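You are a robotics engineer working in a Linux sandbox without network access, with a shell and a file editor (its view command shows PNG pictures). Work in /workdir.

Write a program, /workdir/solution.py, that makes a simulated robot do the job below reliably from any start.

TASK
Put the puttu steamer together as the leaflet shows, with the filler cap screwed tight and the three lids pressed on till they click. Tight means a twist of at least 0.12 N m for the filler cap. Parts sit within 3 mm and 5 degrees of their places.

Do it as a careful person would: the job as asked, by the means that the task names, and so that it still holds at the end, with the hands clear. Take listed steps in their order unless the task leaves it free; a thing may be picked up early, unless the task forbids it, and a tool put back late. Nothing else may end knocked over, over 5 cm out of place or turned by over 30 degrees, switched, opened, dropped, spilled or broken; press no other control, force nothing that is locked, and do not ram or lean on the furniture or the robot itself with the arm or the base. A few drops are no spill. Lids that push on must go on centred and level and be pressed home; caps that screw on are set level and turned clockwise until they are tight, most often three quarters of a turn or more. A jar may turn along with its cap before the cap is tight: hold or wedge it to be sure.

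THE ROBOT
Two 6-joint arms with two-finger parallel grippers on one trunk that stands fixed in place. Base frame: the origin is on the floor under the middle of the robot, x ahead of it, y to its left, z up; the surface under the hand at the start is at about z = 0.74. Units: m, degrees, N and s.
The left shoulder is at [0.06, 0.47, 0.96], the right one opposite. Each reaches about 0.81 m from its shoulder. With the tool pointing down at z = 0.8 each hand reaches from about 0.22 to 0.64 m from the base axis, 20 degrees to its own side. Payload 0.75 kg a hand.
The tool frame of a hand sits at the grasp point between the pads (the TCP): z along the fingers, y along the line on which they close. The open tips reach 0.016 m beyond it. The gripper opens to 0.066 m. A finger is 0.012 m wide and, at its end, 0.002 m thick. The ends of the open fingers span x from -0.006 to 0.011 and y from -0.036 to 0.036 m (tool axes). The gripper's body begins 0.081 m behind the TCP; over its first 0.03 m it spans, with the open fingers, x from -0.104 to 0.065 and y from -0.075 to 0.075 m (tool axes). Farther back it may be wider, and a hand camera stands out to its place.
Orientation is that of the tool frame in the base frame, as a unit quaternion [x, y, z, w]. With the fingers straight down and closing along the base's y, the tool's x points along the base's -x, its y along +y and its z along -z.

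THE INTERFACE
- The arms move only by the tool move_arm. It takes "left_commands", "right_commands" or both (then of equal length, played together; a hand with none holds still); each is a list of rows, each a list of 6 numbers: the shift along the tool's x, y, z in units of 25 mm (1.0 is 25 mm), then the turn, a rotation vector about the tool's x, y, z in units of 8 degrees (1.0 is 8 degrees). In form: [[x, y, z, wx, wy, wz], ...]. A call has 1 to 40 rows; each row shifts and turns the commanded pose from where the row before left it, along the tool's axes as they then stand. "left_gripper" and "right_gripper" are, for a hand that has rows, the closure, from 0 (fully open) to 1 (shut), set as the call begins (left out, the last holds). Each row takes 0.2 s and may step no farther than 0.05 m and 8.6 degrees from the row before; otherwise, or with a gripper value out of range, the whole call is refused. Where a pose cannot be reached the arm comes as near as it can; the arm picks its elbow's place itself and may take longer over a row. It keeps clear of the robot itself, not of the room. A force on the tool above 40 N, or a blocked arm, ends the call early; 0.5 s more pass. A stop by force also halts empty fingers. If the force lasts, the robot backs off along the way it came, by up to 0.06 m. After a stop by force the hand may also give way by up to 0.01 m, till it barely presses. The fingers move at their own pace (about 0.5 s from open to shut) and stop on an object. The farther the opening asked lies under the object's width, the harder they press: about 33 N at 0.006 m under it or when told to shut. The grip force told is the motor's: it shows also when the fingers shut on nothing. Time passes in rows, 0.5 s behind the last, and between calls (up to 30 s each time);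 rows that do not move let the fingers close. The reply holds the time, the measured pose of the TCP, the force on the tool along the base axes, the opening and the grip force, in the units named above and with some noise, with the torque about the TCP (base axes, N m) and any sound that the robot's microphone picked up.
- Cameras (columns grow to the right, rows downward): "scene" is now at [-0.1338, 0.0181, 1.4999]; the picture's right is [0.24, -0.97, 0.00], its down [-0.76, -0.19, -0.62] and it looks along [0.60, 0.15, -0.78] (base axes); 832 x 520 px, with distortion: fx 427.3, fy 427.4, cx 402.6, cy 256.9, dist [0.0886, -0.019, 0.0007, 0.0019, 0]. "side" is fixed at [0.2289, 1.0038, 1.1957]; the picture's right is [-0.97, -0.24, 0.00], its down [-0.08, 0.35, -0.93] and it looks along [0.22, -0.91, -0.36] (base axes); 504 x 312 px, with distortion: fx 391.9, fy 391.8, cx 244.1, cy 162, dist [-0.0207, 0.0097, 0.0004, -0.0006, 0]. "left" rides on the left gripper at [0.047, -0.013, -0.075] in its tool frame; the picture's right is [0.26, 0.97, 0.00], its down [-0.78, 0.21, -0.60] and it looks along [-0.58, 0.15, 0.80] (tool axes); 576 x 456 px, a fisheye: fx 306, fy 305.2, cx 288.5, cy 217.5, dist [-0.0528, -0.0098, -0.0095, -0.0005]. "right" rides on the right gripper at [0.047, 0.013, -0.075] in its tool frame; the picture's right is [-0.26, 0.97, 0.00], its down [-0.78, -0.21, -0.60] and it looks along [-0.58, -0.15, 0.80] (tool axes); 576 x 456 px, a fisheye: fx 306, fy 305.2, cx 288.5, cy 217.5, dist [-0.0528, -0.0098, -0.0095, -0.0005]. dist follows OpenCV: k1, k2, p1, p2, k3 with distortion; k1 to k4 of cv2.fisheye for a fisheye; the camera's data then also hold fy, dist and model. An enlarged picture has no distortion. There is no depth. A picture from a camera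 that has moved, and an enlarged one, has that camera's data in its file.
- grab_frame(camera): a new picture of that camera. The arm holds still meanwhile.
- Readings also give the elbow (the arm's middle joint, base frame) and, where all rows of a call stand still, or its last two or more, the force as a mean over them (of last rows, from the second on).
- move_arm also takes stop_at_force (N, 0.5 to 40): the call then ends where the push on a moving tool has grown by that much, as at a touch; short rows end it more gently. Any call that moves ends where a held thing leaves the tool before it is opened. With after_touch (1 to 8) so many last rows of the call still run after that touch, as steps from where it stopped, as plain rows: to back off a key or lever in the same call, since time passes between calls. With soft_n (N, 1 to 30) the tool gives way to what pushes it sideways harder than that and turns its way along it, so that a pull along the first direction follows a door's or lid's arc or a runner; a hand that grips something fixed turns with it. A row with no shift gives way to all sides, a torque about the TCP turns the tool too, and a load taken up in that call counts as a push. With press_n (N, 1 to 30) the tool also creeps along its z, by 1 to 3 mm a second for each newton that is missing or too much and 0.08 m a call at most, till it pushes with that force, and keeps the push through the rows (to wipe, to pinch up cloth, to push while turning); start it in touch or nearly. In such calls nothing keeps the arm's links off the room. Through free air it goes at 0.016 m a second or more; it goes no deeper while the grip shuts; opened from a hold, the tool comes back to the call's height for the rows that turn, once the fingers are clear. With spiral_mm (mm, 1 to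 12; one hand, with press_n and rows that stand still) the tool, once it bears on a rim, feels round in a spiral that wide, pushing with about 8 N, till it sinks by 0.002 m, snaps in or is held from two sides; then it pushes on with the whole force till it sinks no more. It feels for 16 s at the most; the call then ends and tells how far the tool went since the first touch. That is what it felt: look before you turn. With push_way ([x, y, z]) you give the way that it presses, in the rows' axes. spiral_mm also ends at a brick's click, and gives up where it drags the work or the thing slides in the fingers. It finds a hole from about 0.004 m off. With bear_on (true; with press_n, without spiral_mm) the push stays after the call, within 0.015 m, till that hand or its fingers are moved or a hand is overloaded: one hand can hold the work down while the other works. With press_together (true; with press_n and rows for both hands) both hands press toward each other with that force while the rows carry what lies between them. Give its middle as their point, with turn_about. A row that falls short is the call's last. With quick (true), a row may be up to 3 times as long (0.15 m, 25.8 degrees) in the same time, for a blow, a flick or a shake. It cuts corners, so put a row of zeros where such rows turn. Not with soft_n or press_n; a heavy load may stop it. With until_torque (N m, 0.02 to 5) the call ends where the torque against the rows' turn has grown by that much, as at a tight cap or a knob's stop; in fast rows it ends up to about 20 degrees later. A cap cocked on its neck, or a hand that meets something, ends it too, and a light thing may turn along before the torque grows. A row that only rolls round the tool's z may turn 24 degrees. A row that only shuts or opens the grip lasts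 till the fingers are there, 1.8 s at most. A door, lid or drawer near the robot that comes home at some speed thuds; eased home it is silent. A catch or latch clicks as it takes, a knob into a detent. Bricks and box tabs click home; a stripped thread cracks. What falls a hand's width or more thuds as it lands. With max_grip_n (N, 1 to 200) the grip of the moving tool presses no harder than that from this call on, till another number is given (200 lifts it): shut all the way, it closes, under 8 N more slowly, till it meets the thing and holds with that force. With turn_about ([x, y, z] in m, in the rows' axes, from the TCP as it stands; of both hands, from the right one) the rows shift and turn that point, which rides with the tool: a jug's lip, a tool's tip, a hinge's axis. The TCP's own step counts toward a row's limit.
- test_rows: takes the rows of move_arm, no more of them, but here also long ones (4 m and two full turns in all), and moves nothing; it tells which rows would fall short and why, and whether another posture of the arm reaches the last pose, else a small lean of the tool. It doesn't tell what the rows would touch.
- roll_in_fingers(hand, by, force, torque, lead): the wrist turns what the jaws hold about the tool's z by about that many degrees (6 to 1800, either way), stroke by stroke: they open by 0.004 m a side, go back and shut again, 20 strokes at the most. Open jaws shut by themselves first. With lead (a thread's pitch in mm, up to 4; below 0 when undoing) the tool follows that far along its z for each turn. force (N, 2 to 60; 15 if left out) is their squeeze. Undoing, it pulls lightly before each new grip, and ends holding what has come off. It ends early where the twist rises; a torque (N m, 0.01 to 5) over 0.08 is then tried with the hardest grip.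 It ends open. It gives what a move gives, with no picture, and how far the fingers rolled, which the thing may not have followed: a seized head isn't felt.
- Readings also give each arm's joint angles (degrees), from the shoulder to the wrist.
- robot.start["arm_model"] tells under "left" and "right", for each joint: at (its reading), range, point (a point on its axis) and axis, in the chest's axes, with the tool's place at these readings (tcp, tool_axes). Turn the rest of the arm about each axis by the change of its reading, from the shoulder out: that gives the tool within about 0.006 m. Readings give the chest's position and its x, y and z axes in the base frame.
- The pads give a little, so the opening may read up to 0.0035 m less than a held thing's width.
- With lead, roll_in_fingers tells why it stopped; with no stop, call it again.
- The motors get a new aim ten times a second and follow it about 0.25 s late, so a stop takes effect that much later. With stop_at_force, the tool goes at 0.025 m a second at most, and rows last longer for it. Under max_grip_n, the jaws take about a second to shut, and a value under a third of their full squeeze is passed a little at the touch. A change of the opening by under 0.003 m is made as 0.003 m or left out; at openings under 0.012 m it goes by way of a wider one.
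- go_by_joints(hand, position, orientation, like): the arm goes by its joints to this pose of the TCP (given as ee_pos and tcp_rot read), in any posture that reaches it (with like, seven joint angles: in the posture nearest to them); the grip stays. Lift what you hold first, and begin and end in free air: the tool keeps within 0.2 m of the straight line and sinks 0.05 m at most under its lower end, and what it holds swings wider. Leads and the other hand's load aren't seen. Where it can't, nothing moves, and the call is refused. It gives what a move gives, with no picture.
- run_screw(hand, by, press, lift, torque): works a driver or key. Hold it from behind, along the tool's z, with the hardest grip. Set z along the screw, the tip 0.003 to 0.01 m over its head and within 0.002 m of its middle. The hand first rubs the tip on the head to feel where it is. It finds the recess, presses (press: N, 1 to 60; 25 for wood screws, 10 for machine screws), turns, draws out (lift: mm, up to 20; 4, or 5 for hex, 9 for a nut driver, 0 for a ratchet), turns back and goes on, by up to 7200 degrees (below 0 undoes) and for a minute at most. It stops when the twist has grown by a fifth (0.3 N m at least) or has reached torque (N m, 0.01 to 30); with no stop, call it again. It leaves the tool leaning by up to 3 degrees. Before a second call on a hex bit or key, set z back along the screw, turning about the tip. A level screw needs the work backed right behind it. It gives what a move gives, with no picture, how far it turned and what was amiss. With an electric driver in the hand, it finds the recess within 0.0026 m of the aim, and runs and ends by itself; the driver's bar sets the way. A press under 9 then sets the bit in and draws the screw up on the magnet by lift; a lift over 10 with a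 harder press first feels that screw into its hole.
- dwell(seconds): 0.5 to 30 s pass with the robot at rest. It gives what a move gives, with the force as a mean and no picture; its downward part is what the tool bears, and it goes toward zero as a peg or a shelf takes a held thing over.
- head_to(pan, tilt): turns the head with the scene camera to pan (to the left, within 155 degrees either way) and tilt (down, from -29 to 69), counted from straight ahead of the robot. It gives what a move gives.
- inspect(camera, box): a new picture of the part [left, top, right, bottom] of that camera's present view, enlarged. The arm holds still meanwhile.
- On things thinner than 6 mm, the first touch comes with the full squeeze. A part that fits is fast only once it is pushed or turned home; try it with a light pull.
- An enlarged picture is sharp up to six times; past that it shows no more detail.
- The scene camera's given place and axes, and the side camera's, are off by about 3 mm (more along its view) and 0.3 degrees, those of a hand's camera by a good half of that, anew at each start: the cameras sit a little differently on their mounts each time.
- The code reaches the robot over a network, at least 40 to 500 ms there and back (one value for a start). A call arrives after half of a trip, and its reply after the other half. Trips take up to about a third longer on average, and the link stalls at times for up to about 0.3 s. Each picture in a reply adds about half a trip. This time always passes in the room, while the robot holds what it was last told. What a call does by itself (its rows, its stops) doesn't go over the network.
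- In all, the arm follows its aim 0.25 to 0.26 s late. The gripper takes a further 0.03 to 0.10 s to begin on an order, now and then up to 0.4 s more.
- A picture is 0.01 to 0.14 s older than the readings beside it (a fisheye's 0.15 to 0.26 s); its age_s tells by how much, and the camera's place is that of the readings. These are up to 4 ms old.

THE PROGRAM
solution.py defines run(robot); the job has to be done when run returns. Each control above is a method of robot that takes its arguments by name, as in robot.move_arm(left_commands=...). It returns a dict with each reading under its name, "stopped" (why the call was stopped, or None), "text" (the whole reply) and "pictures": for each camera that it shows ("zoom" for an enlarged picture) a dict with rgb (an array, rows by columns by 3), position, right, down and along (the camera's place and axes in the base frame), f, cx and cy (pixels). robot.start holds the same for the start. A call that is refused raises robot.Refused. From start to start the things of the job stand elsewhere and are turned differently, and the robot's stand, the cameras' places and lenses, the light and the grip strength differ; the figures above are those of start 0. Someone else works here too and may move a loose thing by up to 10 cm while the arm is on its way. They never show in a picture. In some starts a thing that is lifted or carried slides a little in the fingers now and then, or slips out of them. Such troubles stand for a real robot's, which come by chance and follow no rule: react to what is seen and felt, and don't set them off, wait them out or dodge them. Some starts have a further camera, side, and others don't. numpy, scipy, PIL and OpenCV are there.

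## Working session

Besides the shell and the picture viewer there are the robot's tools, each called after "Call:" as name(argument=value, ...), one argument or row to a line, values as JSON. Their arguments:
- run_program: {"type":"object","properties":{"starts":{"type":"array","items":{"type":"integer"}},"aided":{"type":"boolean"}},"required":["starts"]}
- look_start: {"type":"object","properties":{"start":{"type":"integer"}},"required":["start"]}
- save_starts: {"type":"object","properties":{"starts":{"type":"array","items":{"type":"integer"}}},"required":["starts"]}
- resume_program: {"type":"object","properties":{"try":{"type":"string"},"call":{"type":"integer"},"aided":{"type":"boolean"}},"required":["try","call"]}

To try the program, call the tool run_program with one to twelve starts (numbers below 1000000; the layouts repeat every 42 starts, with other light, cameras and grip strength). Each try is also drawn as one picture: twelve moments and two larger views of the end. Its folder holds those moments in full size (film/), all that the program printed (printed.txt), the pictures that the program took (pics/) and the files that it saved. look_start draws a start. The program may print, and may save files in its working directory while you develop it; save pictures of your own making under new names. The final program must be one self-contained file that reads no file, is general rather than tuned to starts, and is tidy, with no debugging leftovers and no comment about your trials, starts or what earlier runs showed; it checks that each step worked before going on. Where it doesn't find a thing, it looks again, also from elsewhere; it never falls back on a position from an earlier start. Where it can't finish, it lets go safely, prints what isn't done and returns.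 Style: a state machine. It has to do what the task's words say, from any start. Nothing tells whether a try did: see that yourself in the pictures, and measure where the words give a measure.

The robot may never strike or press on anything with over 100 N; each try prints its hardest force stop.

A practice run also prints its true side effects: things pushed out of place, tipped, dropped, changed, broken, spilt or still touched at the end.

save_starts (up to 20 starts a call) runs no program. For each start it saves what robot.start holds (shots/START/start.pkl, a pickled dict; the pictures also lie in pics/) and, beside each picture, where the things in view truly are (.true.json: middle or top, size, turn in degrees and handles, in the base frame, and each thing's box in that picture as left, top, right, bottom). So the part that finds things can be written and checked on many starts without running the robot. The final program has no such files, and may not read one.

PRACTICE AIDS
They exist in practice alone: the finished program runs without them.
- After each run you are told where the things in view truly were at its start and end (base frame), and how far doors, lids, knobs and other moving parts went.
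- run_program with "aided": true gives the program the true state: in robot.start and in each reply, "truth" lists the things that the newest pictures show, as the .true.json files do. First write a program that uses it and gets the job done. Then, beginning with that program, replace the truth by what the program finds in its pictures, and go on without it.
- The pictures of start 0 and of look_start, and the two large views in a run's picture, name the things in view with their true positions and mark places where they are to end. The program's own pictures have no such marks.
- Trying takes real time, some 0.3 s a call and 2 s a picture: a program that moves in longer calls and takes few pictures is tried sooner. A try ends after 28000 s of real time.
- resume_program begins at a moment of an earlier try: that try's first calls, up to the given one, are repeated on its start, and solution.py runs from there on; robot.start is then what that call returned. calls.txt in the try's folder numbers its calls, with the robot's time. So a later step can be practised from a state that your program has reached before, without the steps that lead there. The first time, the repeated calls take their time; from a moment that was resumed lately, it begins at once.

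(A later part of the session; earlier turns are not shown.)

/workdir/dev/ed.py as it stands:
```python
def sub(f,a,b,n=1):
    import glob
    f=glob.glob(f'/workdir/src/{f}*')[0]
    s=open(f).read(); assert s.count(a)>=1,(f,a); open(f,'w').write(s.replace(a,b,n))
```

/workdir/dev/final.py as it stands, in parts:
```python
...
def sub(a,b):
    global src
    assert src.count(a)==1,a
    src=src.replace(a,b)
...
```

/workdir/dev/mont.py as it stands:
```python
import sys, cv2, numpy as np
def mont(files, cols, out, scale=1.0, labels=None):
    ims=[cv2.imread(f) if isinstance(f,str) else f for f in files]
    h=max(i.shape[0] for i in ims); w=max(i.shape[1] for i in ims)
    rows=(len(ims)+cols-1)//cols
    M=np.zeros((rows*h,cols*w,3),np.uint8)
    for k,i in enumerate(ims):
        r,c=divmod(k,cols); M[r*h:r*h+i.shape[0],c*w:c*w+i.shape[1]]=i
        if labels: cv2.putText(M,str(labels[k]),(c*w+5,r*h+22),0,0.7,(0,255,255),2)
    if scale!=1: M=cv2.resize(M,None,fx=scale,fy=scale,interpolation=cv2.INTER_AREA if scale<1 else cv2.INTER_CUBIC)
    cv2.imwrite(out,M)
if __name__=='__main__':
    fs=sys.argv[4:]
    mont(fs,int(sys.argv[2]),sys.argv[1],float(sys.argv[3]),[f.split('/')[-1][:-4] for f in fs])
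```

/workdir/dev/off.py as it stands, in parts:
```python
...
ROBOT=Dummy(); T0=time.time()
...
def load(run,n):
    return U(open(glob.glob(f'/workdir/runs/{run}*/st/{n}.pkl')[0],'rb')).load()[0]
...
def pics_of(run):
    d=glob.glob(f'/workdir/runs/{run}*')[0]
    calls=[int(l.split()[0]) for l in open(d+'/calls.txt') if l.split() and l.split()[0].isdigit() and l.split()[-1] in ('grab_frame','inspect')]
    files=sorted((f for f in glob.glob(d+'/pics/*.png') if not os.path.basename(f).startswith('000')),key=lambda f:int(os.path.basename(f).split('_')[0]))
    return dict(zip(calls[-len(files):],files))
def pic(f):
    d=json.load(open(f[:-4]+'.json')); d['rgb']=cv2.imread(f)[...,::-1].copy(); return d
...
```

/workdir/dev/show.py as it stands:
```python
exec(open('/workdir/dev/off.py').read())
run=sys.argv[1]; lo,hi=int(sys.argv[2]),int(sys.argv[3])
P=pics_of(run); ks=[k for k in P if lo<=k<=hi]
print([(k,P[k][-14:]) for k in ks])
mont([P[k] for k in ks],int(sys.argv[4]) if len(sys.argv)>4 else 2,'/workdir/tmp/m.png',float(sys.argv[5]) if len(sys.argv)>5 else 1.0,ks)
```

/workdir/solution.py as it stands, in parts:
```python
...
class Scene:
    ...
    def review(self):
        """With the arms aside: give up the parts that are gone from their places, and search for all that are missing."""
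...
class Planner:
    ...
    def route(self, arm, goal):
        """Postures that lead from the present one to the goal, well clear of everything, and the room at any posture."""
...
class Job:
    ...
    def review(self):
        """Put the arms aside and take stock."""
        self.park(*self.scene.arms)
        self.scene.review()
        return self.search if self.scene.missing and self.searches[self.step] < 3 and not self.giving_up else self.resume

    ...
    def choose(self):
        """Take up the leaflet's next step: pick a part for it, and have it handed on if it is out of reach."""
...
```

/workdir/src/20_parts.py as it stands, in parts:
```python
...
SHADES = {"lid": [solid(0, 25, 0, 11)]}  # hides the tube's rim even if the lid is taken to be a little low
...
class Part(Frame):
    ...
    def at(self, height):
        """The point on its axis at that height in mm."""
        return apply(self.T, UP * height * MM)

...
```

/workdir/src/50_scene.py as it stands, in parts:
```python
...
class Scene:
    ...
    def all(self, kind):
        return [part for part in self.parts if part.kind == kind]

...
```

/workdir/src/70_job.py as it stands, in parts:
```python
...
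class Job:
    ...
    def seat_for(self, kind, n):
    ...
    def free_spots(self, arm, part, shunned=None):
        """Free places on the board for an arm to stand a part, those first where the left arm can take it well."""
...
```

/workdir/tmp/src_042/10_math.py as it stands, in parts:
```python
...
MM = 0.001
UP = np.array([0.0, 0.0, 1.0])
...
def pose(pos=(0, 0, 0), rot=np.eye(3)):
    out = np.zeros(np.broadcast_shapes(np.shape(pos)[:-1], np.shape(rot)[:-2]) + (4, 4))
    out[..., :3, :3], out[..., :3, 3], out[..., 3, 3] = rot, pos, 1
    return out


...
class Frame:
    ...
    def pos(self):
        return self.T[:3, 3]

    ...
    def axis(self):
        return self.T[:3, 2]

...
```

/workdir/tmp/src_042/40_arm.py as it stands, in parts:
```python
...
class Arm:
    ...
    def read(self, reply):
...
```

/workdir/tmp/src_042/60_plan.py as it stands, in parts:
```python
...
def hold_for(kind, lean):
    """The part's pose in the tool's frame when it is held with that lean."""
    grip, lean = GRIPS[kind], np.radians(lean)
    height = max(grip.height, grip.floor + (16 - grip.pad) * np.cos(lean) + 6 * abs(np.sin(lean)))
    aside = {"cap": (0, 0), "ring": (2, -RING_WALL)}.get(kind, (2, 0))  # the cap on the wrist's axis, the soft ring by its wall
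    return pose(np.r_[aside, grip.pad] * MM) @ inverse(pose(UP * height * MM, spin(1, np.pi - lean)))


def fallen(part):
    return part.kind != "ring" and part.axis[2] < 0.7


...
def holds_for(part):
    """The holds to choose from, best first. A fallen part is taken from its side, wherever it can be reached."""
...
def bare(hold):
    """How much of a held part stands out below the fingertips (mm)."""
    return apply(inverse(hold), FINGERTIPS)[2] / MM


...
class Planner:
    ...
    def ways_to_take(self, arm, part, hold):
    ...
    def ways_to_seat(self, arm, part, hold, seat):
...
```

```bash
cd /workdir; ls runs/042_start125/st | sort -n | tr '\n' ' '; grep -v "followed\|fallen \|settle" runs/042_start125/log.txt | awk '$1>=225' | cut -c1-220 | head -50
```

```text
0.pkl 38.pkl 41.pkl 44.pkl 46.pkl 50.pkl 51.pkl 52.pkl 55.pkl 57.pkl 60.pkl 62.pkl 73.pkl 76.pkl 82.pkl 84.pkl 89.pkl 90.pkl 91.pkl 93.pkl 100.pkl 102.pkl 109.pkl 111.pkl 118.pkl 120.pkl 128.pkl 132.pkl 134.pkl 137.pkl 139.pkl 149.pkl 152.pkl 155.pkl 157.pkl 160.pkl 163.pkl 167.pkl 169.pkl 172.pkl 175.pkl 178.pkl 181.pkl 184.pkl 188.pkl 190.pkl 193.pkl 196.pkl 198.pkl 201.pkl 204.pkl 208.pkl 210.pkl 213.pkl 216.pkl 219.pkl 222.pkl 223.pkl 224.pkl 227.pkl 229.pkl 232.pkl 235.pkl 236.pkl 239.pkl 251.pkl 254.pkl 257.pkl 260.pkl 263.pkl 264.pkl 266.pkl 271.pkl 274.pkl 276.pkl 279.pkl 280.pkl 281.pkl 284.pkl 286.pkl 295.pkl 302.pkl 309.pkl 316.pkl 323.pkl 330.pkl 337.pkl 344.pkl 351.pkl 358.pkl  227  398.1 state check [('tube', 0)] left cpu 41 wall 850
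 229  398.1 look True 0 0.91/848 plate 0.85/355 | 0.93/974 plate 0.90/418 u 1.3 low:
 229  398.1 pose tube 0.988 327
 229  398.1 look True 0 0.92/925 tube 0.99/83 plate 0.85/356 | 0.94/1222 tube 0.99/244 plate 0.89/418 u 1.7 low:
 229  398.1 CHECK tube [-0.21 -0.35  0.37] 0.157
 229  398.1 state choose [('tube', 1)] left cpu 43 wall 854
 229  398.1 plans [(4.0, 'left', array([ 0.5 , -0.09,  0.75]), 46)]
 229  398.1 state approach [('tube', 1)] left cpu 43 wall 855
 232  404.0 look True 0 0.90/700 tube 0.99/99 u 2.2 low:plate 0.43/32,ring 0.29/47
 232  404.0 state grasp [('tube', 1)] left cpu 43 wall 863
 234  409.8 grasp tube 0.0486 [ 0.38 -0.47  5.39 -0.26 -0.14 -0.04]
 235  412.3 state carry [('tube', 1)] left cpu 43 wall 875
 235  412.3 way 1.431 [-45.93  19.98  96.53  23.09  20.42 144.87] 0.0
 236  415.2 STOPPED stopped in row 8 (left hand): the held thing left the tool; the commanded pose is now the measured one
 236  415.2 TROUBLE the left arm was stopped: stopped in row 8 (left hand): the held thing left the tool; the commanded pose is now the measured one
 236  415.2 state recover [('tube', 1)] left cpu 43 wall 881
 239  420.4 state review [('tube', 1)] left cpu 43 wall 887
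 242  425.4 look True 0 0.79/1442 plate 0.93/494 u 0.9 low:sleeve 0.27/230
 249  425.4 look False 0 0.78/1509 sleeve 0.25/309 u 1.5 low:sleeve 0.25/309
 249  425.4 look False 1 0.78/1509 sleeve 0.27/309 u 1.6 low:sleeve 0.27/309
 249  425.4 look True 3 0.94/1514 sleeve 0.95/314 u 5.5 low:
 251  425.4 fallen! [401.73  52.73 777.5 ] [-0.99  0.16 -0.02] 0.8987 285
 251  425.4 state resume [('tube', 1)] left cpu 61 wall 941
 251  425.4 state choose [('tube', 1)] left cpu 61 wall 941
 251  425.4 plans [(3.0, 'right', array([ 0.5 , -0.21,  0.75]), 30)]
 251  425.4 state approach [('tube', 1)] right cpu 77 wall 960
 254  465.6 pose tube 1.0 88
 254  465.6 look True 0 0.95/415 tube 1.00/88 u 5.0 low:
 254  465.6 state grasp [('tube', 1)] right cpu 78 wall 984
 256  471.5 grasp tube 0.0496 [ 1.01 -0.31  1.74  0.18 -0.14  0.06]
 257  473.9 state carry [('tube', 1)] right cpu 78 wall 998
 257  473.9 way 0.07 [50.67 51.48 58.46  9.76 98.55 16.32] 0.0
 260  481.9 state align [('tube', 1)] right cpu 78 wall 1013
 262  481.9 look True 0 0.85/456 tube 0.71/82 | 0.95/1416 tube 0.97/230 u 5.8 low:
 262  481.9 look True 1 0.85/456 tube 0.71/82 | 0.95/1416 tube 0.98/230 u 5.7 low:
 262  481.9 look True 3 0.86/452 tube 0.80/82 | 0.95/1416 tube 0.97/230 u 5.6 low:
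 262  481.9 seen [ 2.57  3.32 31.41] 0.5351 [ 0.67 -0.27 -3.22  0.44 -0.23  0.41]
 263  487.5 state lower [('tube', 1)] right cpu 81 wall 1028
 264  489.6 lower -2.0 [0.01 0.94 1.74] [2.  1.6 2.5]
 264  489.6 state release [('tube', 1)] right cpu 81 wall 1035
 266  493.3 state choose [('tube', 1)] right cpu 81 wall 1041
 266  493.3 plans [(0.8, 'left', array([ 0.3 , -0.12,  0.75]), 30)]
 266  493.3 state approach [('tube', 1)] left cpu 82 wall 1042
 271  505.4 pose tube 1.0 84
 271  505.4 look True 0 0.97/518 tube 1.00/84 u 2.0 low:
 271  505.4 state grasp [('tube', 1)] left cpu 83 wall 1058
 273  511.2 grasp tube 0.049 [0.26 0.58 0.95 0.03 0.05 0.14]
 274  513.8 state carry [('tube', 1)] left cpu 83 wall 1073
 274  513.8 way 0.554 [-47.15  26.07  81.36  14.15  46.75 145.14] 0.0
 276  519.9 state align [('tube', 1)] left cpu 83 wall 1084
```

```bash
cd /workdir; grep -v "followed\|fallen \|settle" runs/042_start125/log.txt | awk '$1>=284' | cut -c1-200 | head -30; cat > tmp/t2.py <<'EOF'
exec(open('/workdir/dev/off.py').read())
job=load('042_start125',286); sc=job.scene; pl=job.planner
for p in sc.parts: print(p.kind, p.pos.round(3), p.axis.round(2), p in job.fitted.values())
t=[p for p in sc.all('tube') if fallen(p)][0]
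print(t.pos,t.at(150))
seat=job.seat_for('tube',2)
for arm in sc.arms:
    for k,h in enumerate(holds_for(t)):
        w=pl.ways_to_take(arm,t,h)
        parts=sc.parts; sc.parts=[t]
        w0=pl.ways_to_take(arm,t,h); sc.parts=parts
        s=pl.ways_to_seat(arm,t,h,seat) if arm is sc.left else []
        sp=[bool(pl.ways_to_seat(arm,t,h,spot)) for spot in job.free_spots(arm,t)[:10]] if w0 else []
        print(arm.name,k,len(w),len(w0),len(s),sum(sp))
EOF
time python3 tmp/t2.py; python3 dev/show.py 042_start125 287 294 3 0.5
```

```text
 284  533.1 state check [('tube', 1)] left cpu 85 wall 1116
 286  533.1 look True 0 0.87/855 plate 0.82/240 | 0.92/1074 plate 0.92/289 u 1.3 low:
 286  533.1 pose tube 0.9895 371
 286  533.1 look True 0 0.89/938 tube 1.00/84 plate 0.83/240 | 0.94/1359 tube 0.99/287 plate 0.92/289 u 1.9 low:
 286  533.1 CHECK tube [ 0.87 -0.45  0.5 ] 0.0852
 286  533.1 state choose [('tube', 2)] left cpu 86 wall 1121
 286  533.1 TROUBLE no way to bring a tube to its place
 286  533.1 state make_room [('tube', 2)] left cpu 101 wall 1140
 286  533.1 state review [('tube', 2)] left cpu 103 wall 1142
 289  557.0 look True 0 0.94/1466 plate 0.95/294 u 0.7 low:
 295  557.0 state resume [('tube', 2)] left cpu 105 wall 1178
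 295  557.0 state choose [('tube', 2)] left cpu 105 wall 1178
 295  557.0 TROUBLE no way to bring a tube to its place
 295  557.0 state make_room [('tube', 2)] left cpu 122 wall 1210
 295  557.0 state review [('tube', 2)] left cpu 123 wall 1212
 296  557.0 look True 0 0.93/1466 plate 0.95/294 u 0.5 low:
 302  557.0 state resume [('tube', 2)] left cpu 125 wall 1235
 302  557.0 state choose [('tube', 2)] left cpu 125 wall 1235
 302  557.0 TROUBLE no way to bring a tube to its place
 302  557.0 state make_room [('tube', 2)] left cpu 141 wall 1259
 302  557.0 state review [('tube', 2)] left cpu 143 wall 1262
 303  557.0 look True 0 0.94/1466 plate 0.95/294 u 0.4 low:
 309  557.0 state resume [('tube', 2)] left cpu 144 wall 1292
 309  557.0 state choose [('tube', 2)] left cpu 144 wall 1292
 309  557.0 TROUBLE no way to bring a tube to its place
 309  557.0 state make_room [('tube', 2)] left cpu 161 wall 1311
 309  557.0 state review [('tube', 2)] left cpu 163 wall 1313
 310  557.0 look True 0 0.94/1465 plate 0.96/293 u 0.4 low:
 316  557.0 state resume [('tube', 2)] left cpu 165 wall 1347
 316  557.0 state choose [('tube', 2)] left cpu 165 wall 1347
pot [0.44 0.17 0.75] [ 0. -0.  1.] False
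plate [0.44 0.17 0.83] [0. 0. 1.] True
cap [0.44 0.17 0.87] [0.01 0.01 1.  ] True
ring [0.48 0.19 0.84] [0. 0. 1.] True
ring [0.43 0.11 0.84] [ 0. -0.  1.] True
tube [0.43 0.11 0.85] [0. 0. 1.] True
tube [0.48 0.19 0.85] [-0.  0.  1.] True
sleeve [ 0.37 -0.02  0.75] [-0.01  0.    1.  ] False
sleeve [ 0.4  -0.09  0.75] [-0. -0.  1.] False
sleeve [ 0.4  -0.23  0.75] [-0. -0.  1.] False
sieve [0.41 0.57 0.75] [0. 0. 1.] False
sieve [0.28 0.55 0.75] [ 0. -0.  1.] False
sieve [0.52 0.56 0.75] [-0.  0.  1.] False
lid [0.28 0.07 0.75] [0. 0. 1.] False
lid [ 0.31 -0.02  0.75] [0. 0. 1.] False
lid [ 0.28 -0.23  0.75] [0. 0. 1.] False
ring [0.39 0.2  0.84] [0. 0. 1.] True
tube [0.48 0.04 0.78] [-0.99  0.16 -0.03] False
[0.48 0.04 0.78] [0.33 0.07 0.78]
left 0 0 5 8 10
left 1 0 5 8 10
left 2 0 5 7 10
left 3 0 5 7 10
left 4 0 5 7 10
left 5 0 5 7 10
left 6 0 5 7 10
left 7 0 5 7 10
left 8 0 5 7 10
left 9 0 5 7 10
left 10 0 5 7 10
left 11 0 5 7 10
left 12 0 5 7 10
left 13 0 5 7 10
left 14 0 5 7 10
left 15 0 5 7 10
left 16 0 5 7 0
left 17 0 5 7 10
right 0 0 2 0 9
right 1 0 2 0 9
right 2 0 3 0 9
right 3 0 3 0 9
right 4 0 2 0 9
right 5 0 2 0 9
right 6 0 2 0 9
right 7 0 2 0 10
right 8 0 3 0 10
right 9 0 3 0 10
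right 10 0 2 0 9
right 11 0 2 0 9
right 12 0 2 0 9
right 13 0 2 0 9
right 14 0 2 0 10
right 15 0 2 0 10
right 16 0 2 0 0
right 17 0 2 0 8
[(289, 's/333_zoom.png'), (290, 's/334_zoom.png'), (291, 's/335_zoom.png'), (292, 's/336_zoom.png'), (293, 's/337_zoom.png'), (294, 's/338_zoom.png')]
real	0m24.398s
user	0m24.514s
sys	0m0.068s
```

View /workdir/tmp/m.png

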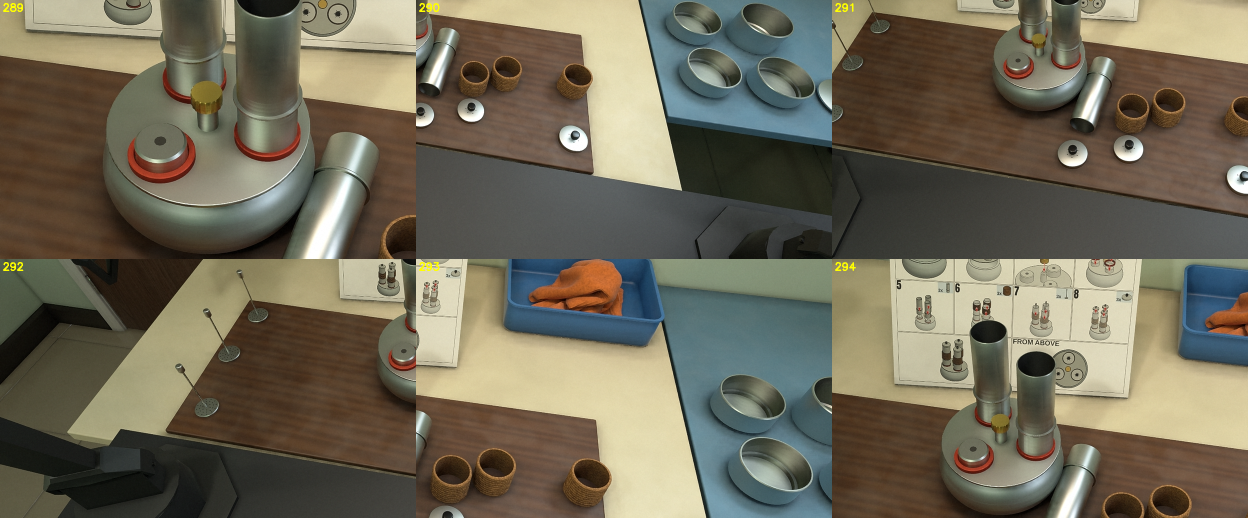

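```bash
cd /workdir; cat src/40_arm.py
```

```text
# ---------------------------------------------------------------- the arms

UPPER_ARM, FOREARM, HAND = 0.30594, 0.3, 0.1998
ELBOW_BEND = np.radians(11.31)
JOINT_RANGE = np.radians([[-175, 175], [-92.7, 81.3], [-9.3, 166.7], [-175, 175], [-105, 126], [-175, 175]])
OPEN = 0.066
BRISK = 0.2  # m/s; faster moves need quick rows
CAMERA_ON_LEFT_HAND = pose((0.0471, -0.0128, -0.0745), spin(2, np.radians(-14.83)) @ spin(1, np.radians(-36.65)) @ spin(2, np.pi / 2))
STIFFNESS = np.array([63.0, 370.0, 330.0, 15.0, 55.0, 15.0])  # N m per radian
FRICTION = np.radians([0.14, 0.68, 0.38, 0.15, 0.24, 0.14])  # how far a moving joint trails its aim
LOADED = np.radians([0.0, 0.066, 0.0, 0.0, 0.0, 0.0])  # and how much farther per N m of weight beyond 8
SAG = np.radians([0.0, 0.112, 0.02, 0.78, 0.42, 0.0])  # how far it hangs under its aim, per N m of weight
DROOP = np.radians([0.0, 0.0, 0.22, 0.0, 0.05, 0.0])  # and with no weight
CREEP = np.array([5.0, 22.0, 20.0])  # s in which the first three joints creep up to an aim within their friction

# A finger's sections (z, x range, range of y beyond the pad) and the boxes of the gripper's body, mm in tool axes.
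FINGER = np.array([(16, -4, 8, 0, 2), (-15, -14, 18, 3.5, 13), (-42, -23, 27, 7, 23), (-55, -25, 35, 8.5, 26), (-80, -22, 24, 9, 26)])
FINGERTIPS = np.array([2, 0, 16]) * MM
BODY = [((-33, 33), (-75, 75), (-125, -81)), ((-35, 35), (-50, 50), (-215, -125)),
        ((25, 67), (-33, 33), (-115, -72)), ((-104, -25), (-30, 30), (-140, -83))]


def finger_pieces(gap):
    """The corners of convex pieces that make up the two fingers, in the tool's frame."""
    sections = [np.array([(x * MM, side * (gap / 2 + y * MM), z * MM) for x in (x0, x1) for y in (y0, y1)])
                for side in (1, -1) for z, x0, x1, y0, y1 in FINGER]
    return [np.linspace(sections[k], sections[k + 1], 7) for k in range(len(sections) - 1) if k != len(FINGER) - 1]


def finger_points(gap):
    corners = np.concatenate(finger_pieces(gap))
    return np.concatenate([corners, (corners[:, :2] + corners[:, 2:]) / 2], 1).reshape(-1, 3)


def box_points(box):
    grid = np.stack(np.meshgrid(*(np.linspace(low, high, (high - low) // 15 + 2) for low, high in box)), -1).reshape(-1, 3)
    return grid[((grid == grid.min(0)) | (grid == grid.max(0))).any(1)] * MM


BODY_POINTS = np.vstack([box_points(box) for box in BODY])


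class Arm:
    """One arm. Its angles q are those that the motors read; T is where the tool truly is thought to be."""

    def __init__(self, robot, belief, name):
        self.robot, self.belief, self.name = robot, belief, name
        self.side = 1 if name == "left" else -1
        self.shoulder = np.round(np.add(robot.start["arm_model"][name]["point"][1], robot.start["chest position"]), 3)
        self.slot = belief.slot(13)
        belief.cov[self.slot, self.slot] = np.diag(np.r_[np.radians([1.2, 0.8, 0.8, 2.5, 1.2, 2.5, 0.04, 0.06, 0.4, 0.6]), [0.5 * MM] * 3] ** 2)
        self.read(robot.start)
        self.aim = self.q.copy()
        self.bias, self.closure, self.sure = -DROOP, 0.0, False
        self.load, self.parked, self.heard = None, False, ""
        mirror = np.diag([1, self.side, 1, 1]) @ CAMERA_ON_LEFT_HAND @ np.diag([self.side, 1, 1, 1])
        self.camera = Frame(belief)
        self.camera.put(self, self.T @ mirror, spread(1.5, 0.2))

    # -- geometry

    def chain(self, q):
        """For true angles: each joint's place and axis, and the tool's pose."""
        place, rot, places, axes = self.shoulder + 0 * q[..., :3], np.eye(3), [], []
        for k, (axis, length) in enumerate(zip((2, 1, 1, 2, 1, 2), (0, UPPER_ARM, FOREARM, 0, 0, HAND))):
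            rot = rot @ spin(axis, q[..., k])
            places.append(place)
            axes.append(rot[..., axis])
            place = place + length * rot[..., 2]
        return np.stack(places, -2), np.stack(axes, -2), pose(place, rot)

    def angles(self, T):
        """The true angles for tool poses, with the elbow up; NaN where the arm is too short."""
        wrist = T[..., :3, 3] - HAND * T[..., :3, 2] - self.shoulder
        way, span = np.arctan2(wrist[..., 1], wrist[..., 0]), norm(wrist)
        cosine = (span ** 2 - UPPER_ARM ** 2 - FOREARM ** 2) / (2 * UPPER_ARM * FOREARM)
        elbow = np.arccos(np.where(abs(cosine) < 1, cosine, np.nan))
        lean = np.arccos(wrist[..., 2] / span) - np.arctan2(FOREARM * np.sin(elbow), UPPER_ARM + FOREARM * np.cos(elbow))
        rest = np.swapaxes(spin(2, way) @ spin(1, lean + elbow), -1, -2) @ T[..., :3, :3]
        return np.stack([way, lean, elbow, np.arctan2(rest[..., 1, 2], rest[..., 0, 2]),
                         np.arccos(np.clip(rest[..., 2, 2], -1, 1)), np.arctan2(rest[..., 2, 1], -rest[..., 2, 0])], -1)

    def jacobian(self, q):
        places, axes, T = self.chain(q)
        return np.hstack([np.cross(axes, T[:3, 3] - places), axes]).T

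    def weight_torques(self, q):
        places, axes, T = self.chain(q)
        masses = ((places[..., 2, :], 0.9, 1), (places[..., 3, :], 1.0, 2), (T[..., :3, 3] - 0.12 * T[..., :3, 2], 0.9, 4))
        return sum((np.cross(at[..., None, :] - places, -9.8 * mass * UP) * axes).sum(-1) * (np.arange(6) <= last)
                   for at, mass, last in masses)

    def play(self, q):
        """By how much the true angles differ from those that are read."""
        error = self.belief.x[self.slot]
        return error[:6] + self.weight_torques(q) * np.r_[0, error[6:10], 0]

    def tool(self, q):
        return shifted(self.chain(q + self.play(q))[2], self.belief.x[self.slot][10:])

    def solve(self, T):
        """The readings at which the tool truly is at T."""
        true = self.angles(shifted(T, -self.belief.x[self.slot][10:]))
        return true - self.play(true - self.play(true))

    @property
    def T(self):
        key = self.q.tobytes() + self.belief.x[self.slot].tobytes()
        if key != self.known[0]:
            self.known = key, self.tool(self.q)
        return self.known[1]

    @property
    def pos(self):
        return self.T[:3, 3]

    def slope(self):
        jacobian, out = self.jacobian(self.q + self.play(self.q)), np.zeros((6, len(self.belief.x)))
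        out[:, self.slot] = np.hstack([jacobian, (jacobian * self.weight_torques(self.q))[:, 1:5], np.eye(6, 3)])
        return out

    # -- motion

    def read(self, reply):
        mine = {key[len(self.name) + 1:]: value for key, value in reply.items() if key.startswith(self.name + "_")}
        q = np.radians(np.delete(mine["joint angles"], 2)) * (-self.side, 1, 1, -self.side, 1, -self.side)
        q[1:3] += ELBOW_BEND, -ELBOW_BEND
        told = pose(mine["ee_pos"], Rotation.from_quat(mine["tcp_rot"]).as_matrix())
        weighted = self.jacobian(q).T * (25, 25, 25, 1, 1, 1)
        self.q = q + np.linalg.solve(weighted @ self.jacobian(q) + np.eye(6), weighted @ twist_between(self.chain(q)[2], told))
        self.joints, self.gap = list(mine["joint angles"]), mine["finger_gap"]
        self.force, self.torque = np.array(mine["contact_force"]), np.array(mine["ft_torque"])
        self.known = None, None

    def call(self, control, **arguments):
        reply = getattr(self.robot, control)(**arguments)
        self.read(reply)
        self.heard += str(reply.get("heard", ""))
        self.belief.cov[self.slot, self.slot] += np.diag(np.r_[np.radians([0.006] * 3 + [0.012] * 3), [0] * 4, [0.05 * MM] * 3] ** 2)
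        return reply

    def take_over(self):
        """In free air: make sure of the pose that the motors aim at, which rows only change relatively."""
        self.aim = self.q + self.hang(self.q)
        T = self.chain(self.aim)[2]
        self.call("go_by_joints", hand=self.name, position=T[:3, 3].tolist(),
                  orientation=Rotation.from_matrix(T[:3, :3]).as_quat().tolist(), like=self.joints)
        self.sure = True

    def send(self, aims, **options):
        """Give the motors these angles, one set a row."""
        options[self.name + "_gripper"] = self.closure
        aims = np.vstack([np.linspace(self.aim, aims[0], 2 + int(abs(aims[0] - self.aim)[:5].sum() / 0.07))[1:-1], aims])
        for first in range(0, len(aims), 40):
            poses = self.chain(np.vstack([self.aim, aims[first:first + 40]]))[2]
            steps = [inverse(before) @ after for before, after in zip(poses, poses[1:])]
            options[self.name + "_commands"] = [np.r_[step[:3, 3] / 0.025, np.degrees(rotvec(step[:3, :3])) / 8].tolist()
                                                for step in steps]
            reply = self.call("move_arm", **options)
            before, self.aim = self.aim, np.array(aims[first:first + 40][-1])
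            if reply["stopped"] and "until_torque" in options:
                self.aim, self.sure = np.r_[before[:5], self.q[5] + self.torque[2] / STIFFNESS[5]], False
                break
            if reply["stopped"]:
                self.aim, self.sure = self.q + self.hang(self.q), False
                raise Trouble(f"the {self.name} arm was stopped: {reply['stopped']}")
        return reply

    def hang(self, q):
        """The lead at which no joint is strained."""
        return self.bias - SAG * self.weight_torques(q)

    def friction(self, q):
        return FRICTION + LOADED * (abs(self.weight_torques(q)) - 8)

    def pressing(self, q, force):
        """The aim at which the tool, held up at the posture q, pushes straight down with that force."""
        lead = -force * self.jacobian(q)[2] / STIFFNESS
        return q + self.hang(q) + lead + np.clip(4 * lead, -FRICTION, FRICTION)

    def relax(self):
        self.send([self.q + self.hang(self.q)] * 2)

    def roll_to(self, angle, pace, **options):
        """Turn the last joint alone to that angle, by pace degrees a row."""
        goal = np.r_[self.aim[:5], np.radians(angle)]
        rows = int(np.ceil(abs(angle - np.degrees(self.aim[5])) / pace))
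        return self.send(np.vstack([np.linspace(self.aim, goal, rows + 1)[1:], goal]), **options)

    def dip(self, angle):
        """Sink by the shoulder alone, which strays less than a move of all joints."""
        start, lead = self.q + self.hang(self.q), np.eye(6)[1] * self.friction(self.q)
        goal = start + np.eye(6)[1] * angle
        self.send(np.vstack([np.linspace(start + lead, goal + lead, 5), goal + lead, goal + lead, goal]))

    def paced(self, path, speed, room):
        """Postures along a path, one a row, that start and end gently and are slow where there is little room."""
        fine = np.vstack([np.linspace(a, b, 12 + int(abs(b - a).max() / 0.02))[:-1] for a, b in zip(path, path[1:])] + [path[-1]])
        poses = self.chain(fine)[2]
        turned = np.arccos(np.clip(((poses[1:, :3, :3] * poses[:-1, :3, :3]).sum((1, 2)) - 1) / 2, -1, 1))
        rows = np.maximum(norm(np.diff(poses[:, :3, 3], axis=0)) / (0.2 * speed), turned / (0.33 if speed > BRISK else min(0.12, 2.5 * speed)))
        if room:
            rows /= np.clip(minimum_filter1d(room(fine[1:]), 7) / 0.03, 0.45, 1) ** 2
        clock = np.r_[0, np.cumsum(rows + 1e-9)]
        count = np.arange(1, np.ceil(clock[-1] + 1.2) + 1)
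        times = np.cumsum(np.minimum(1, 0.45 * np.minimum(count, count[::-1])))
        return np.column_stack([np.interp(times * clock[-1] / times[-1], clock, joint) for joint in fine.T])

    def follow(self, legs, speed, free=True, room=None):
        """Go along these legs of readings, leading each joint by its friction, and come to rest unstrained."""
        path = self.q[None]
        for leg in legs:
            path = np.vstack([path, self.paced(np.vstack([path[-1], leg]), speed, room)])
        steps = np.diff(path, axis=0)
        way = np.sign(steps) * (np.ptp(path, axis=0) > 0.4 * FRICTION.min())
        aims = path[1:] + self.hang(path[1:]) + way * self.friction(path[1:])
        first = np.linspace(self.aim, aims[0] - steps[0], 2 + int(abs(aims[0] - steps[0] - self.aim).max() / 0.03))[1:]
        self.send(np.vstack([first, aims, aims[-1], aims[-1], path[-1] + self.hang(path[-1])]), quick=speed > BRISK)
        note("followed", speed, free, *np.degrees([path[-1], path[-1] - self.q, steps.sum(0), steps[-1], aims[-1] - self.q, self.bias]))
        if abs(path[-1] - self.q).max() > 0.15:
            self.take_over()
            raise Trouble(f"the {self.name} arm didn't get where it was sent")
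        if free:
            moved = abs(steps[-3:].sum(0)) > 1.5 * FRICTION
            self.bias += 0.25 * moved * np.clip(path[-1] - self.q, -0.01, 0.01)

    def legs(self, *goals):
        """Legs of readings that take the tool straight from here to each of these poses in turn; None if it can't."""
        legs = []
        for start, goal in zip((self.T,) + goals, goals):
            twist = twist_between(start, goal)
            shares = np.linspace(0, 1, 2 + int(norm(twist[:3]) / 0.01 + norm(twist[3:]) / 0.05))[1:]
            legs.append(self.solve(np.array([pose(start[:3, 3] + s * twist[:3], turn(s * twist[3:]) @ start[:3, :3]) for s in shares])))
        path = np.vstack([self.q] + legs)
        smooth = abs(np.diff(path, axis=0)).max() < 0.5 and path[1:, 4].min() > min(0.14, self.q[4])  # the wrist must not flip
        return legs if smooth and within_range(path[1:], 0.5).all() else None

    def go_straight(self, goals, speed, free=True):
        legs = self.legs(*goals)
        if not legs:
            raise Trouble(f"the {self.name} arm doesn't reach there")
        self.follow(legs, speed, free)

    def settle(self, point, goal, across, along):
        """Bring a point of the tool's frame that near to the goal, across and in height."""
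        boost, friction, leeway = np.ones(3), self.friction(self.q)[:3], np.array([across, across, along])
        for _ in range(8):
            now, before = apply(self.T, point), self.q[:3]
            miss = (goal - now) / leeway
            if norm(miss) < 1 or boost.max() > 1.75:  # there, or held up by something
                break
            slope = carried(self.jacobian(self.q), now - self.pos)[:3, :3] / leeway[:, None]
            step = np.linalg.pinv(slope * (1, 0, 1)) @ miss  # the shoulder only moves by jumps, so do without it if that will do
            if norm(slope @ step - miss) > 0.7:
                step = np.linalg.solve(slope, miss)
            jump = abs(step) > FRICTION[:3] * (0.5, 0.05, 0.5)
            lead = np.where(jump, step + np.sign(step) * friction * boost, 0.85 * np.clip(step * CREEP / 2, -friction, friction))
            rest = self.q + self.hang(self.q)
            self.send([rest + np.pad(lead, (0, 3))] * (4 if jump.any() else 11) + [rest + np.pad(step, (0, 3))])
            note("settle", miss * leeway / MM, np.degrees(step), np.degrees(lead), np.degrees(self.q[:3] - before))
            boost = np.where(jump & ((self.q[:3] - before) * step < 0.4 * step ** 2), boost + 0.25, 1)

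    def pause(self, rows, **options):
        return self.send([self.aim] * rows, **options)

    def set_opening(self, gap):
        """The fingers go there during the next move."""
        self.closure = float(np.clip(1 - gap / OPEN, 0, 1))

    def open_to(self, gap):
        self.set_opening(gap)
        self.pause(1)

    def shut(self, force):
        self.closure, self.heard = 1.0, ""
        self.pause(5 if force < 8 else 2, max_grip_n=force)


def within_range(q, margin):
    return ((q > JOINT_RANGE[:, 0] + np.radians(margin)) & (q < JOINT_RANGE[:, 1] - np.radians(margin))).all(-1)
```

```bash
cd /workdir; cat > tmp/t2.py <<'EOF'
exec(open('/workdir/dev/off.py').read())
job=load('042_start125',286); sc=job.scene; pl=job.planner
t=[p for p in sc.all('tube') if fallen(p)][0]
seat=job.seat_for('tube',2)
loose=[p for p in sc.parts if p.parent is sc.board and p.kind!='pot' and p is not t]
for arm in sc.arms:
  for lean in (66,50,38,28):
   for lower in (0,-0.08):
    for side in (-1,1):
        h=hold_for('tube',side*lean)@pose(UP*lower*150*MM)
        w=pl.ways_to_take(arm,t,h)
        parts=sc.parts; sc.parts=[p for p in parts if p not in loose]
        w1=pl.ways_to_take(arm,t,h)
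        sc.parts=[t]
        w0=pl.ways_to_take(arm,t,h); sc.parts=parts
        s=pl.ways_to_seat(arm,t,h,seat) if arm is sc.left else []
        print(arm.name,lean,lower,side,len(w),len(w1),len(w0),len(s),[ (round(x.cost,1),round(np.degrees(x.yaw))) for x in w1[:3]], round(bare(h)))
EOF
time python3 tmp/t2.py
```

```text
left 66 0 -1 0 0 5 7 [] 119
left 66 0 1 0 0 5 7 [] 119
left 66 -0.08 -1 2 2 3 7 [(np.float64(2.5), 170), (np.float64(4.3), 180)] 131
left 66 -0.08 1 2 2 3 7 [(np.float64(2.5), 350), (np.float64(4.5), 0)] 131
left 50 0 -1 0 0 5 7 [] 116
left 50 0 1 0 0 5 7 [] 116
left 50 -0.08 -1 4 4 4 7 [(np.float64(3.7), 160), (np.float64(4.1), 170), (np.float64(4.6), 180)] 128
left 50 -0.08 1 5 5 5 7 [(np.float64(3.7), 340), (np.float64(4.1), 350), (np.float64(4.6), 0)] 128
left 38 0 -1 0 0 4 7 [] 113
left 38 0 1 0 0 0 7 [] 113
left 38 -0.08 -1 4 4 4 8 [(np.float64(5.0), 160), (np.float64(5.8), 170), (np.float64(6.7), 180)] 125
left 38 -0.08 1 0 0 0 12 [] 125
left 28 0 -1 0 0 1 7 [] 112
left 28 0 1 0 0 0 7 [] 112
left 28 -0.08 -1 0 1 1 7 [(np.float64(7.9), 180)] 124
left 28 -0.08 1 0 0 0 7 [] 124
right 66 0 -1 0 0 3 0 [] 119
right 66 0 1 0 0 3 0 [] 119
right 66 -0.08 -1 2 2 2 0 [(np.float64(2.3), 170), (np.float64(4.6), 180)] 131
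right 66 -0.08 1 2 2 2 0 [(np.float64(2.3), 350), (np.float64(4.6), 0)] 131
right 50 0 -1 0 0 3 0 [] 116
right 50 0 1 0 0 3 0 [] 116
right 50 -0.08 -1 3 3 3 0 [(np.float64(3.0), 180), (np.float64(3.4), 170), (np.float64(3.9), 160)] 128
right 50 -0.08 1 3 3 3 0 [(np.float64(2.9), 0), (np.float64(3.3), 350), (np.float64(3.9), 340)] 128
right 38 0 -1 0 0 2 0 [] 113
right 38 0 1 0 0 0 0 [] 113
right 38 -0.08 -1 2 2 2 0 [(np.float64(4.4), 170), (np.float64(4.8), 160)] 125
right 38 -0.08 1 0 0 0 0 [] 125
right 28 0 -1 0 0 0 0 [] 112
right 28 0 1 0 0 0 0 [] 112
right 28 -0.08 -1 0 0 0 0 [] 124
right 28 -0.08 1 0 0 0 0 [] 124
real	0m4.772s
user	0m4.916s
sys	0m0.048s
```

```bash
cd /workdir; cat > tmp/e2.py <<'EOF'
import sys; sys.path.insert(0,'dev')
from ed import sub
sub('60','for lower in (0.16, 0, 0.4) for side','for lower in (0.16, 0, 0.4, -0.08) for side')
EOF
python3 tmp/e2.py; cat > tmp/t2.py <<'EOF'
exec(open('/workdir/dev/off.py').read())
job=load('042_start125',286); sc=job.scene; pl=job.planner
t0=time.time(); print(job.choose(), job.arm.name, job.way.cost, job.mounting, time.time()-t0)
arm=job.arm
print(pl.route(arm,job.way.q[-1])[0].shape)
job=load('042_start128',606)
EOF
time python3 tmp/t2.py; cat > tmp/t3.py <<'EOF'
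exec(open('/workdir/dev/off.py').read())
job=load('042_start128',609); sc=job.scene
f=pics_of('042_start128')
files=[f[k] for k in range(610,618)]
def serve(**k):
    g=files.pop(0) if len(files)>1 else files[0]
    return {'pictures':{'zoom':pic(g)}}
ROBOT.grab_frame=ROBOT.inspect=serve
import copy
sc.doubted.add(job.fitted['tube',2])
SHADES.clear()
sc.review(); print(sc.missing)
EOF
time python3 tmp/t3.py; python3 dev/final.py; python3 dev/lint.py; cp solution.py tmp/final_043.py; mkdir -p tmp/src_043; cp src/* tmp/src_043
```

```text
plans [(9.0, 'left', array([0.48, 0.04, 0.78]), 50)]
<bound method Job.approach of <__main__.Job object at 0x7f7159afb230>> left 3.7054186485120137 True 1.4136626720428467
(3, 6)
look True 0 0.76/1700 plate 0.98/95
look False 0 0.80/2107 tube 0.46/253
look False 1 0.82/2112 tube 0.49/253
look False 3 0.83/2112 tube 0.49/253
look True 0 0.80/2107 sleeve 0.94/271
[]
2104 lines
unused attr remedy 25
undefined set()
longest [136, 136, 138, 143, 143, 144, 146, 159]
real	0m2.643s
user	0m2.783s
sys	0m0.048s

real	0m6.220s
user	0m11.393s
sys	0m0.295s
```

```bash
cd /workdir; awk 'length>135 {print FILENAME": "FNR": "$0}' src/*.py; cat src/10_math.py
```

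```text
src/40_arm.py: 51:         belief.cov[self.slot, self.slot] = np.diag(np.r_[np.radians([1.2, 0.8, 0.8, 2.5, 1.2, 2.5, 0.04, 0.06, 0.4, 0.6]), [0.5 * MM] * 3] ** 2)
src/40_arm.py: 201:         rows = np.maximum(norm(np.diff(poses[:, :3, 3], axis=0)) / (0.2 * speed), turned / (0.33 if speed > BRISK else min(0.12, 2.5 * speed)))
src/40_arm.py: 219:         note("followed", speed, free, *np.degrees([path[-1], path[-1] - self.q, steps.sum(0), steps[-1], aims[-1] - self.q, self.bias]))
src/40_arm.py: 233:             legs.append(self.solve(np.array([pose(start[:3, 3] + s * twist[:3], turn(s * twist[3:]) @ start[:3, :3]) for s in shares])))
src/50_scene.py: 236:             self.find_lying(part, bearer, tiles, (TILTS_ON_BOARD if bearer is self.board else TILTS_ON_PLATE).get(part.kind, ()), further)
src/50_scene.py: 320:                     and not any(self.look([rider], least=0.75) for rider in self.pile(part) if rider.parent is part and rider.kind != "sieve"):
src/60_plan.py: 175:             stop = np.nonzero((wide < 0.004) | (close < {"sieve": 0.006, "ring": -0.002}.get(part.kind, 0.0005)))[0].max(initial=-1) + 1
src/70_job.py: 450:             note("seen", self.offset / MM, angle_between(part.axis, UP), twist_between(self.planned_hold, self.hold) * np.repeat([1000, 57.3], 3))
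src/70_job.py: 472:             note("hook", self.offset / MM - self.seat.stroke / MM * UP, twist_between(tool, arm.T) * np.repeat([1000, 57.3], 3), arm.force)
src/70_job.py: 650:         path = target[:3, 3] + np.array([(start, 0.016), (start, 0.006), (0.0262, -0.003), (0.0262, -0.007)]) @ (high, UP) + self.seat.stroke * UP
src/70_job.py: 658:             ways = self.planner.ways(arm, over, pose(FINGERTIPS, spin(1, np.radians(lean) - np.pi)), np.array([0, np.pi]), np.array([-0.023, 0, 0.025]), check)
"""Puts the puttu steamer together in the leaflet's order: plate, filler cap, rings, tubes, sleeves, sieves, lids.

The parts are found by fitting their edges to the pictures of the head and the hands, and the same fits tell where the
hands truly are. The left arm mounts the parts; the right one hands on those that are out of its reach.
The state machine is the class Job.
"""
import itertools
from collections import Counter, namedtuple

import cv2
import numpy as np
from scipy.ndimage import minimum_filter1d
from scipy.sparse.csgraph import dijkstra
from scipy.spatial.transform import Rotation

MM = 0.001
UP = np.array([0.0, 0.0, 1.0])


class Trouble(Exception):
    """A step didn't work out; remedy is the state to go on with, if one is known."""

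    def __init__(self, what, remedy=None):
        super().__init__(what)
        self.remedy = remedy


# ---------------------------------------------------------------- rigid motions (4 x 4 matrices)

def norm(v):
    return np.linalg.norm(v, axis=-1)


def unit(v):
    return v / np.maximum(norm(v), 1e-12)[..., None]


def heading(angle):
    return np.stack([np.cos(angle), np.sin(angle), 0 * angle], -1)


def turn(rotvec):
    return cv2.Rodrigues(np.asarray(rotvec, float))[0]


def rotvec(rot):
    return Rotation.from_matrix(rot).as_rotvec()


def spin(axis, angle):
    """Rotations about the x, y or z axis (0, 1 or 2)."""
    i, j = (axis + 1) % 3, (axis + 2) % 3
    out = np.zeros(np.shape(angle) + (3, 3))
    out[..., axis, axis] = 1
    out[..., i, i] = out[..., j, j] = np.cos(angle)
    out[..., j, i] = np.sin(angle)
    out[..., i, j] = -np.sin(angle)
    return out


def pose(pos=(0, 0, 0), rot=np.eye(3)):
    out = np.zeros(np.broadcast_shapes(np.shape(pos)[:-1], np.shape(rot)[:-2]) + (4, 4))
    out[..., :3, :3], out[..., :3, 3], out[..., 3, 3] = rot, pos, 1
    return out


def inverse(T):
    return pose(-T[:3, :3].T @ T[:3, 3], T[:3, :3].T)


def apply(T, points):
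    if T.ndim > 2:
        return points @ np.swapaxes(T[:, :3, :3], 1, 2) + T[:, None, :3, 3]
    return np.asarray(points) @ T[:3, :3].T + T[:3, 3]


def shifted(T, by):
    return pose(T[..., :3, 3] + by, T[..., :3, :3])


def padded(points, margin):
    return (points[:, None] + margin * np.vstack([np.eye(3), -np.eye(3)])).reshape(-1, 3)


def twist_between(A, B):
    """The shift and the turn, in the outer axes, that take A onto B."""
    return np.r_[B[:3, 3] - A[:3, 3], rotvec(B[:3, :3] @ A[:3, :3].T)]


def carried(twists, lever):
    """Twists (in columns), told about a point that lies by lever from where they were told."""
    return np.vstack([twists[:3] + np.cross(twists[3:], lever, axis=0), twists[3:]])


def swing(a, b):
    """The shortest rotation that takes the direction a to b."""
    axis = np.cross(a, b)
    return turn(unit(axis) * np.arctan2(norm(axis), a @ b))


def angle_between(a, b):
    return np.degrees(np.arctan2(norm(np.cross(a, b)), a @ b))


def wrapped(angle):
    return (angle + np.pi) % (2 * np.pi) - np.pi


def spread(shift, tilt):
    """Covariance of a twist from deviations in mm and degrees (each one number, or three)."""
    return np.diag(np.r_[np.ones(3) * shift * MM, np.radians(np.ones(3) * tilt)] ** 2 + 1e-16)


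# ---------------------------------------------------------------- where things are, and how unsure that is

class Belief:
    """Corrections to the places of all things, with one covariance over all of them."""

    def __init__(self):
        self.x, self.cov = np.zeros(0), np.zeros((0, 0))

    def slot(self, size):
        self.x, self.cov = np.pad(self.x, (0, size)), np.pad(self.cov, (0, size))
        return slice(len(self.x) - size, len(self.x))


class Frame:
    """A thing that rides on its parent (None: on the floor), at a place that pictures may correct."""

    def __init__(self, belief):
        self.belief, self.slot = belief, belief.slot(6)
        self.parent = self.local = self.slack = None

    def put(self, parent, T, cov):
        """It is now at T, give or take cov (in its own axes) against the parent."""
        self.parent, self.local, self.slack = parent, inverse(parent.T) @ T if parent else T, cov
        self.belief.x[self.slot] = self.belief.cov[self.slot] = self.belief.cov[:, self.slot] = 0
        self.loosen(cov)

    def loosen(self, cov):
        self.belief.cov[self.slot, self.slot] += cov

    @property
    def T(self):
        error = self.belief.x[self.slot]
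        local = self.local @ pose(error[:3], turn(error[3:]))
        return self.parent.T @ local if self.parent else local

    @property
    def pos(self):
        return self.T[:3, 3]

    @property
    def axis(self):
        return self.T[:3, 2]

    @property
    def yaw(self):
        return np.arctan2(self.T[1, 0], self.T[0, 0])

    def slope(self):
        """How it moves with each number of the belief (6 rows)."""
        if self.parent:
            out = carried(self.parent.slope(), self.pos - self.parent.pos)
            rot = self.parent.T[:3, :3] @ self.local[:3, :3]
        else:
            out, rot = np.zeros((6, len(self.belief.x))), self.local[:3, :3]
        out[:, self.slot] += np.kron(np.eye(2), rot)
        return out

    def slope_against(self, other):
        return self.slope() - carried(other.slope(), self.pos - other.pos)
```

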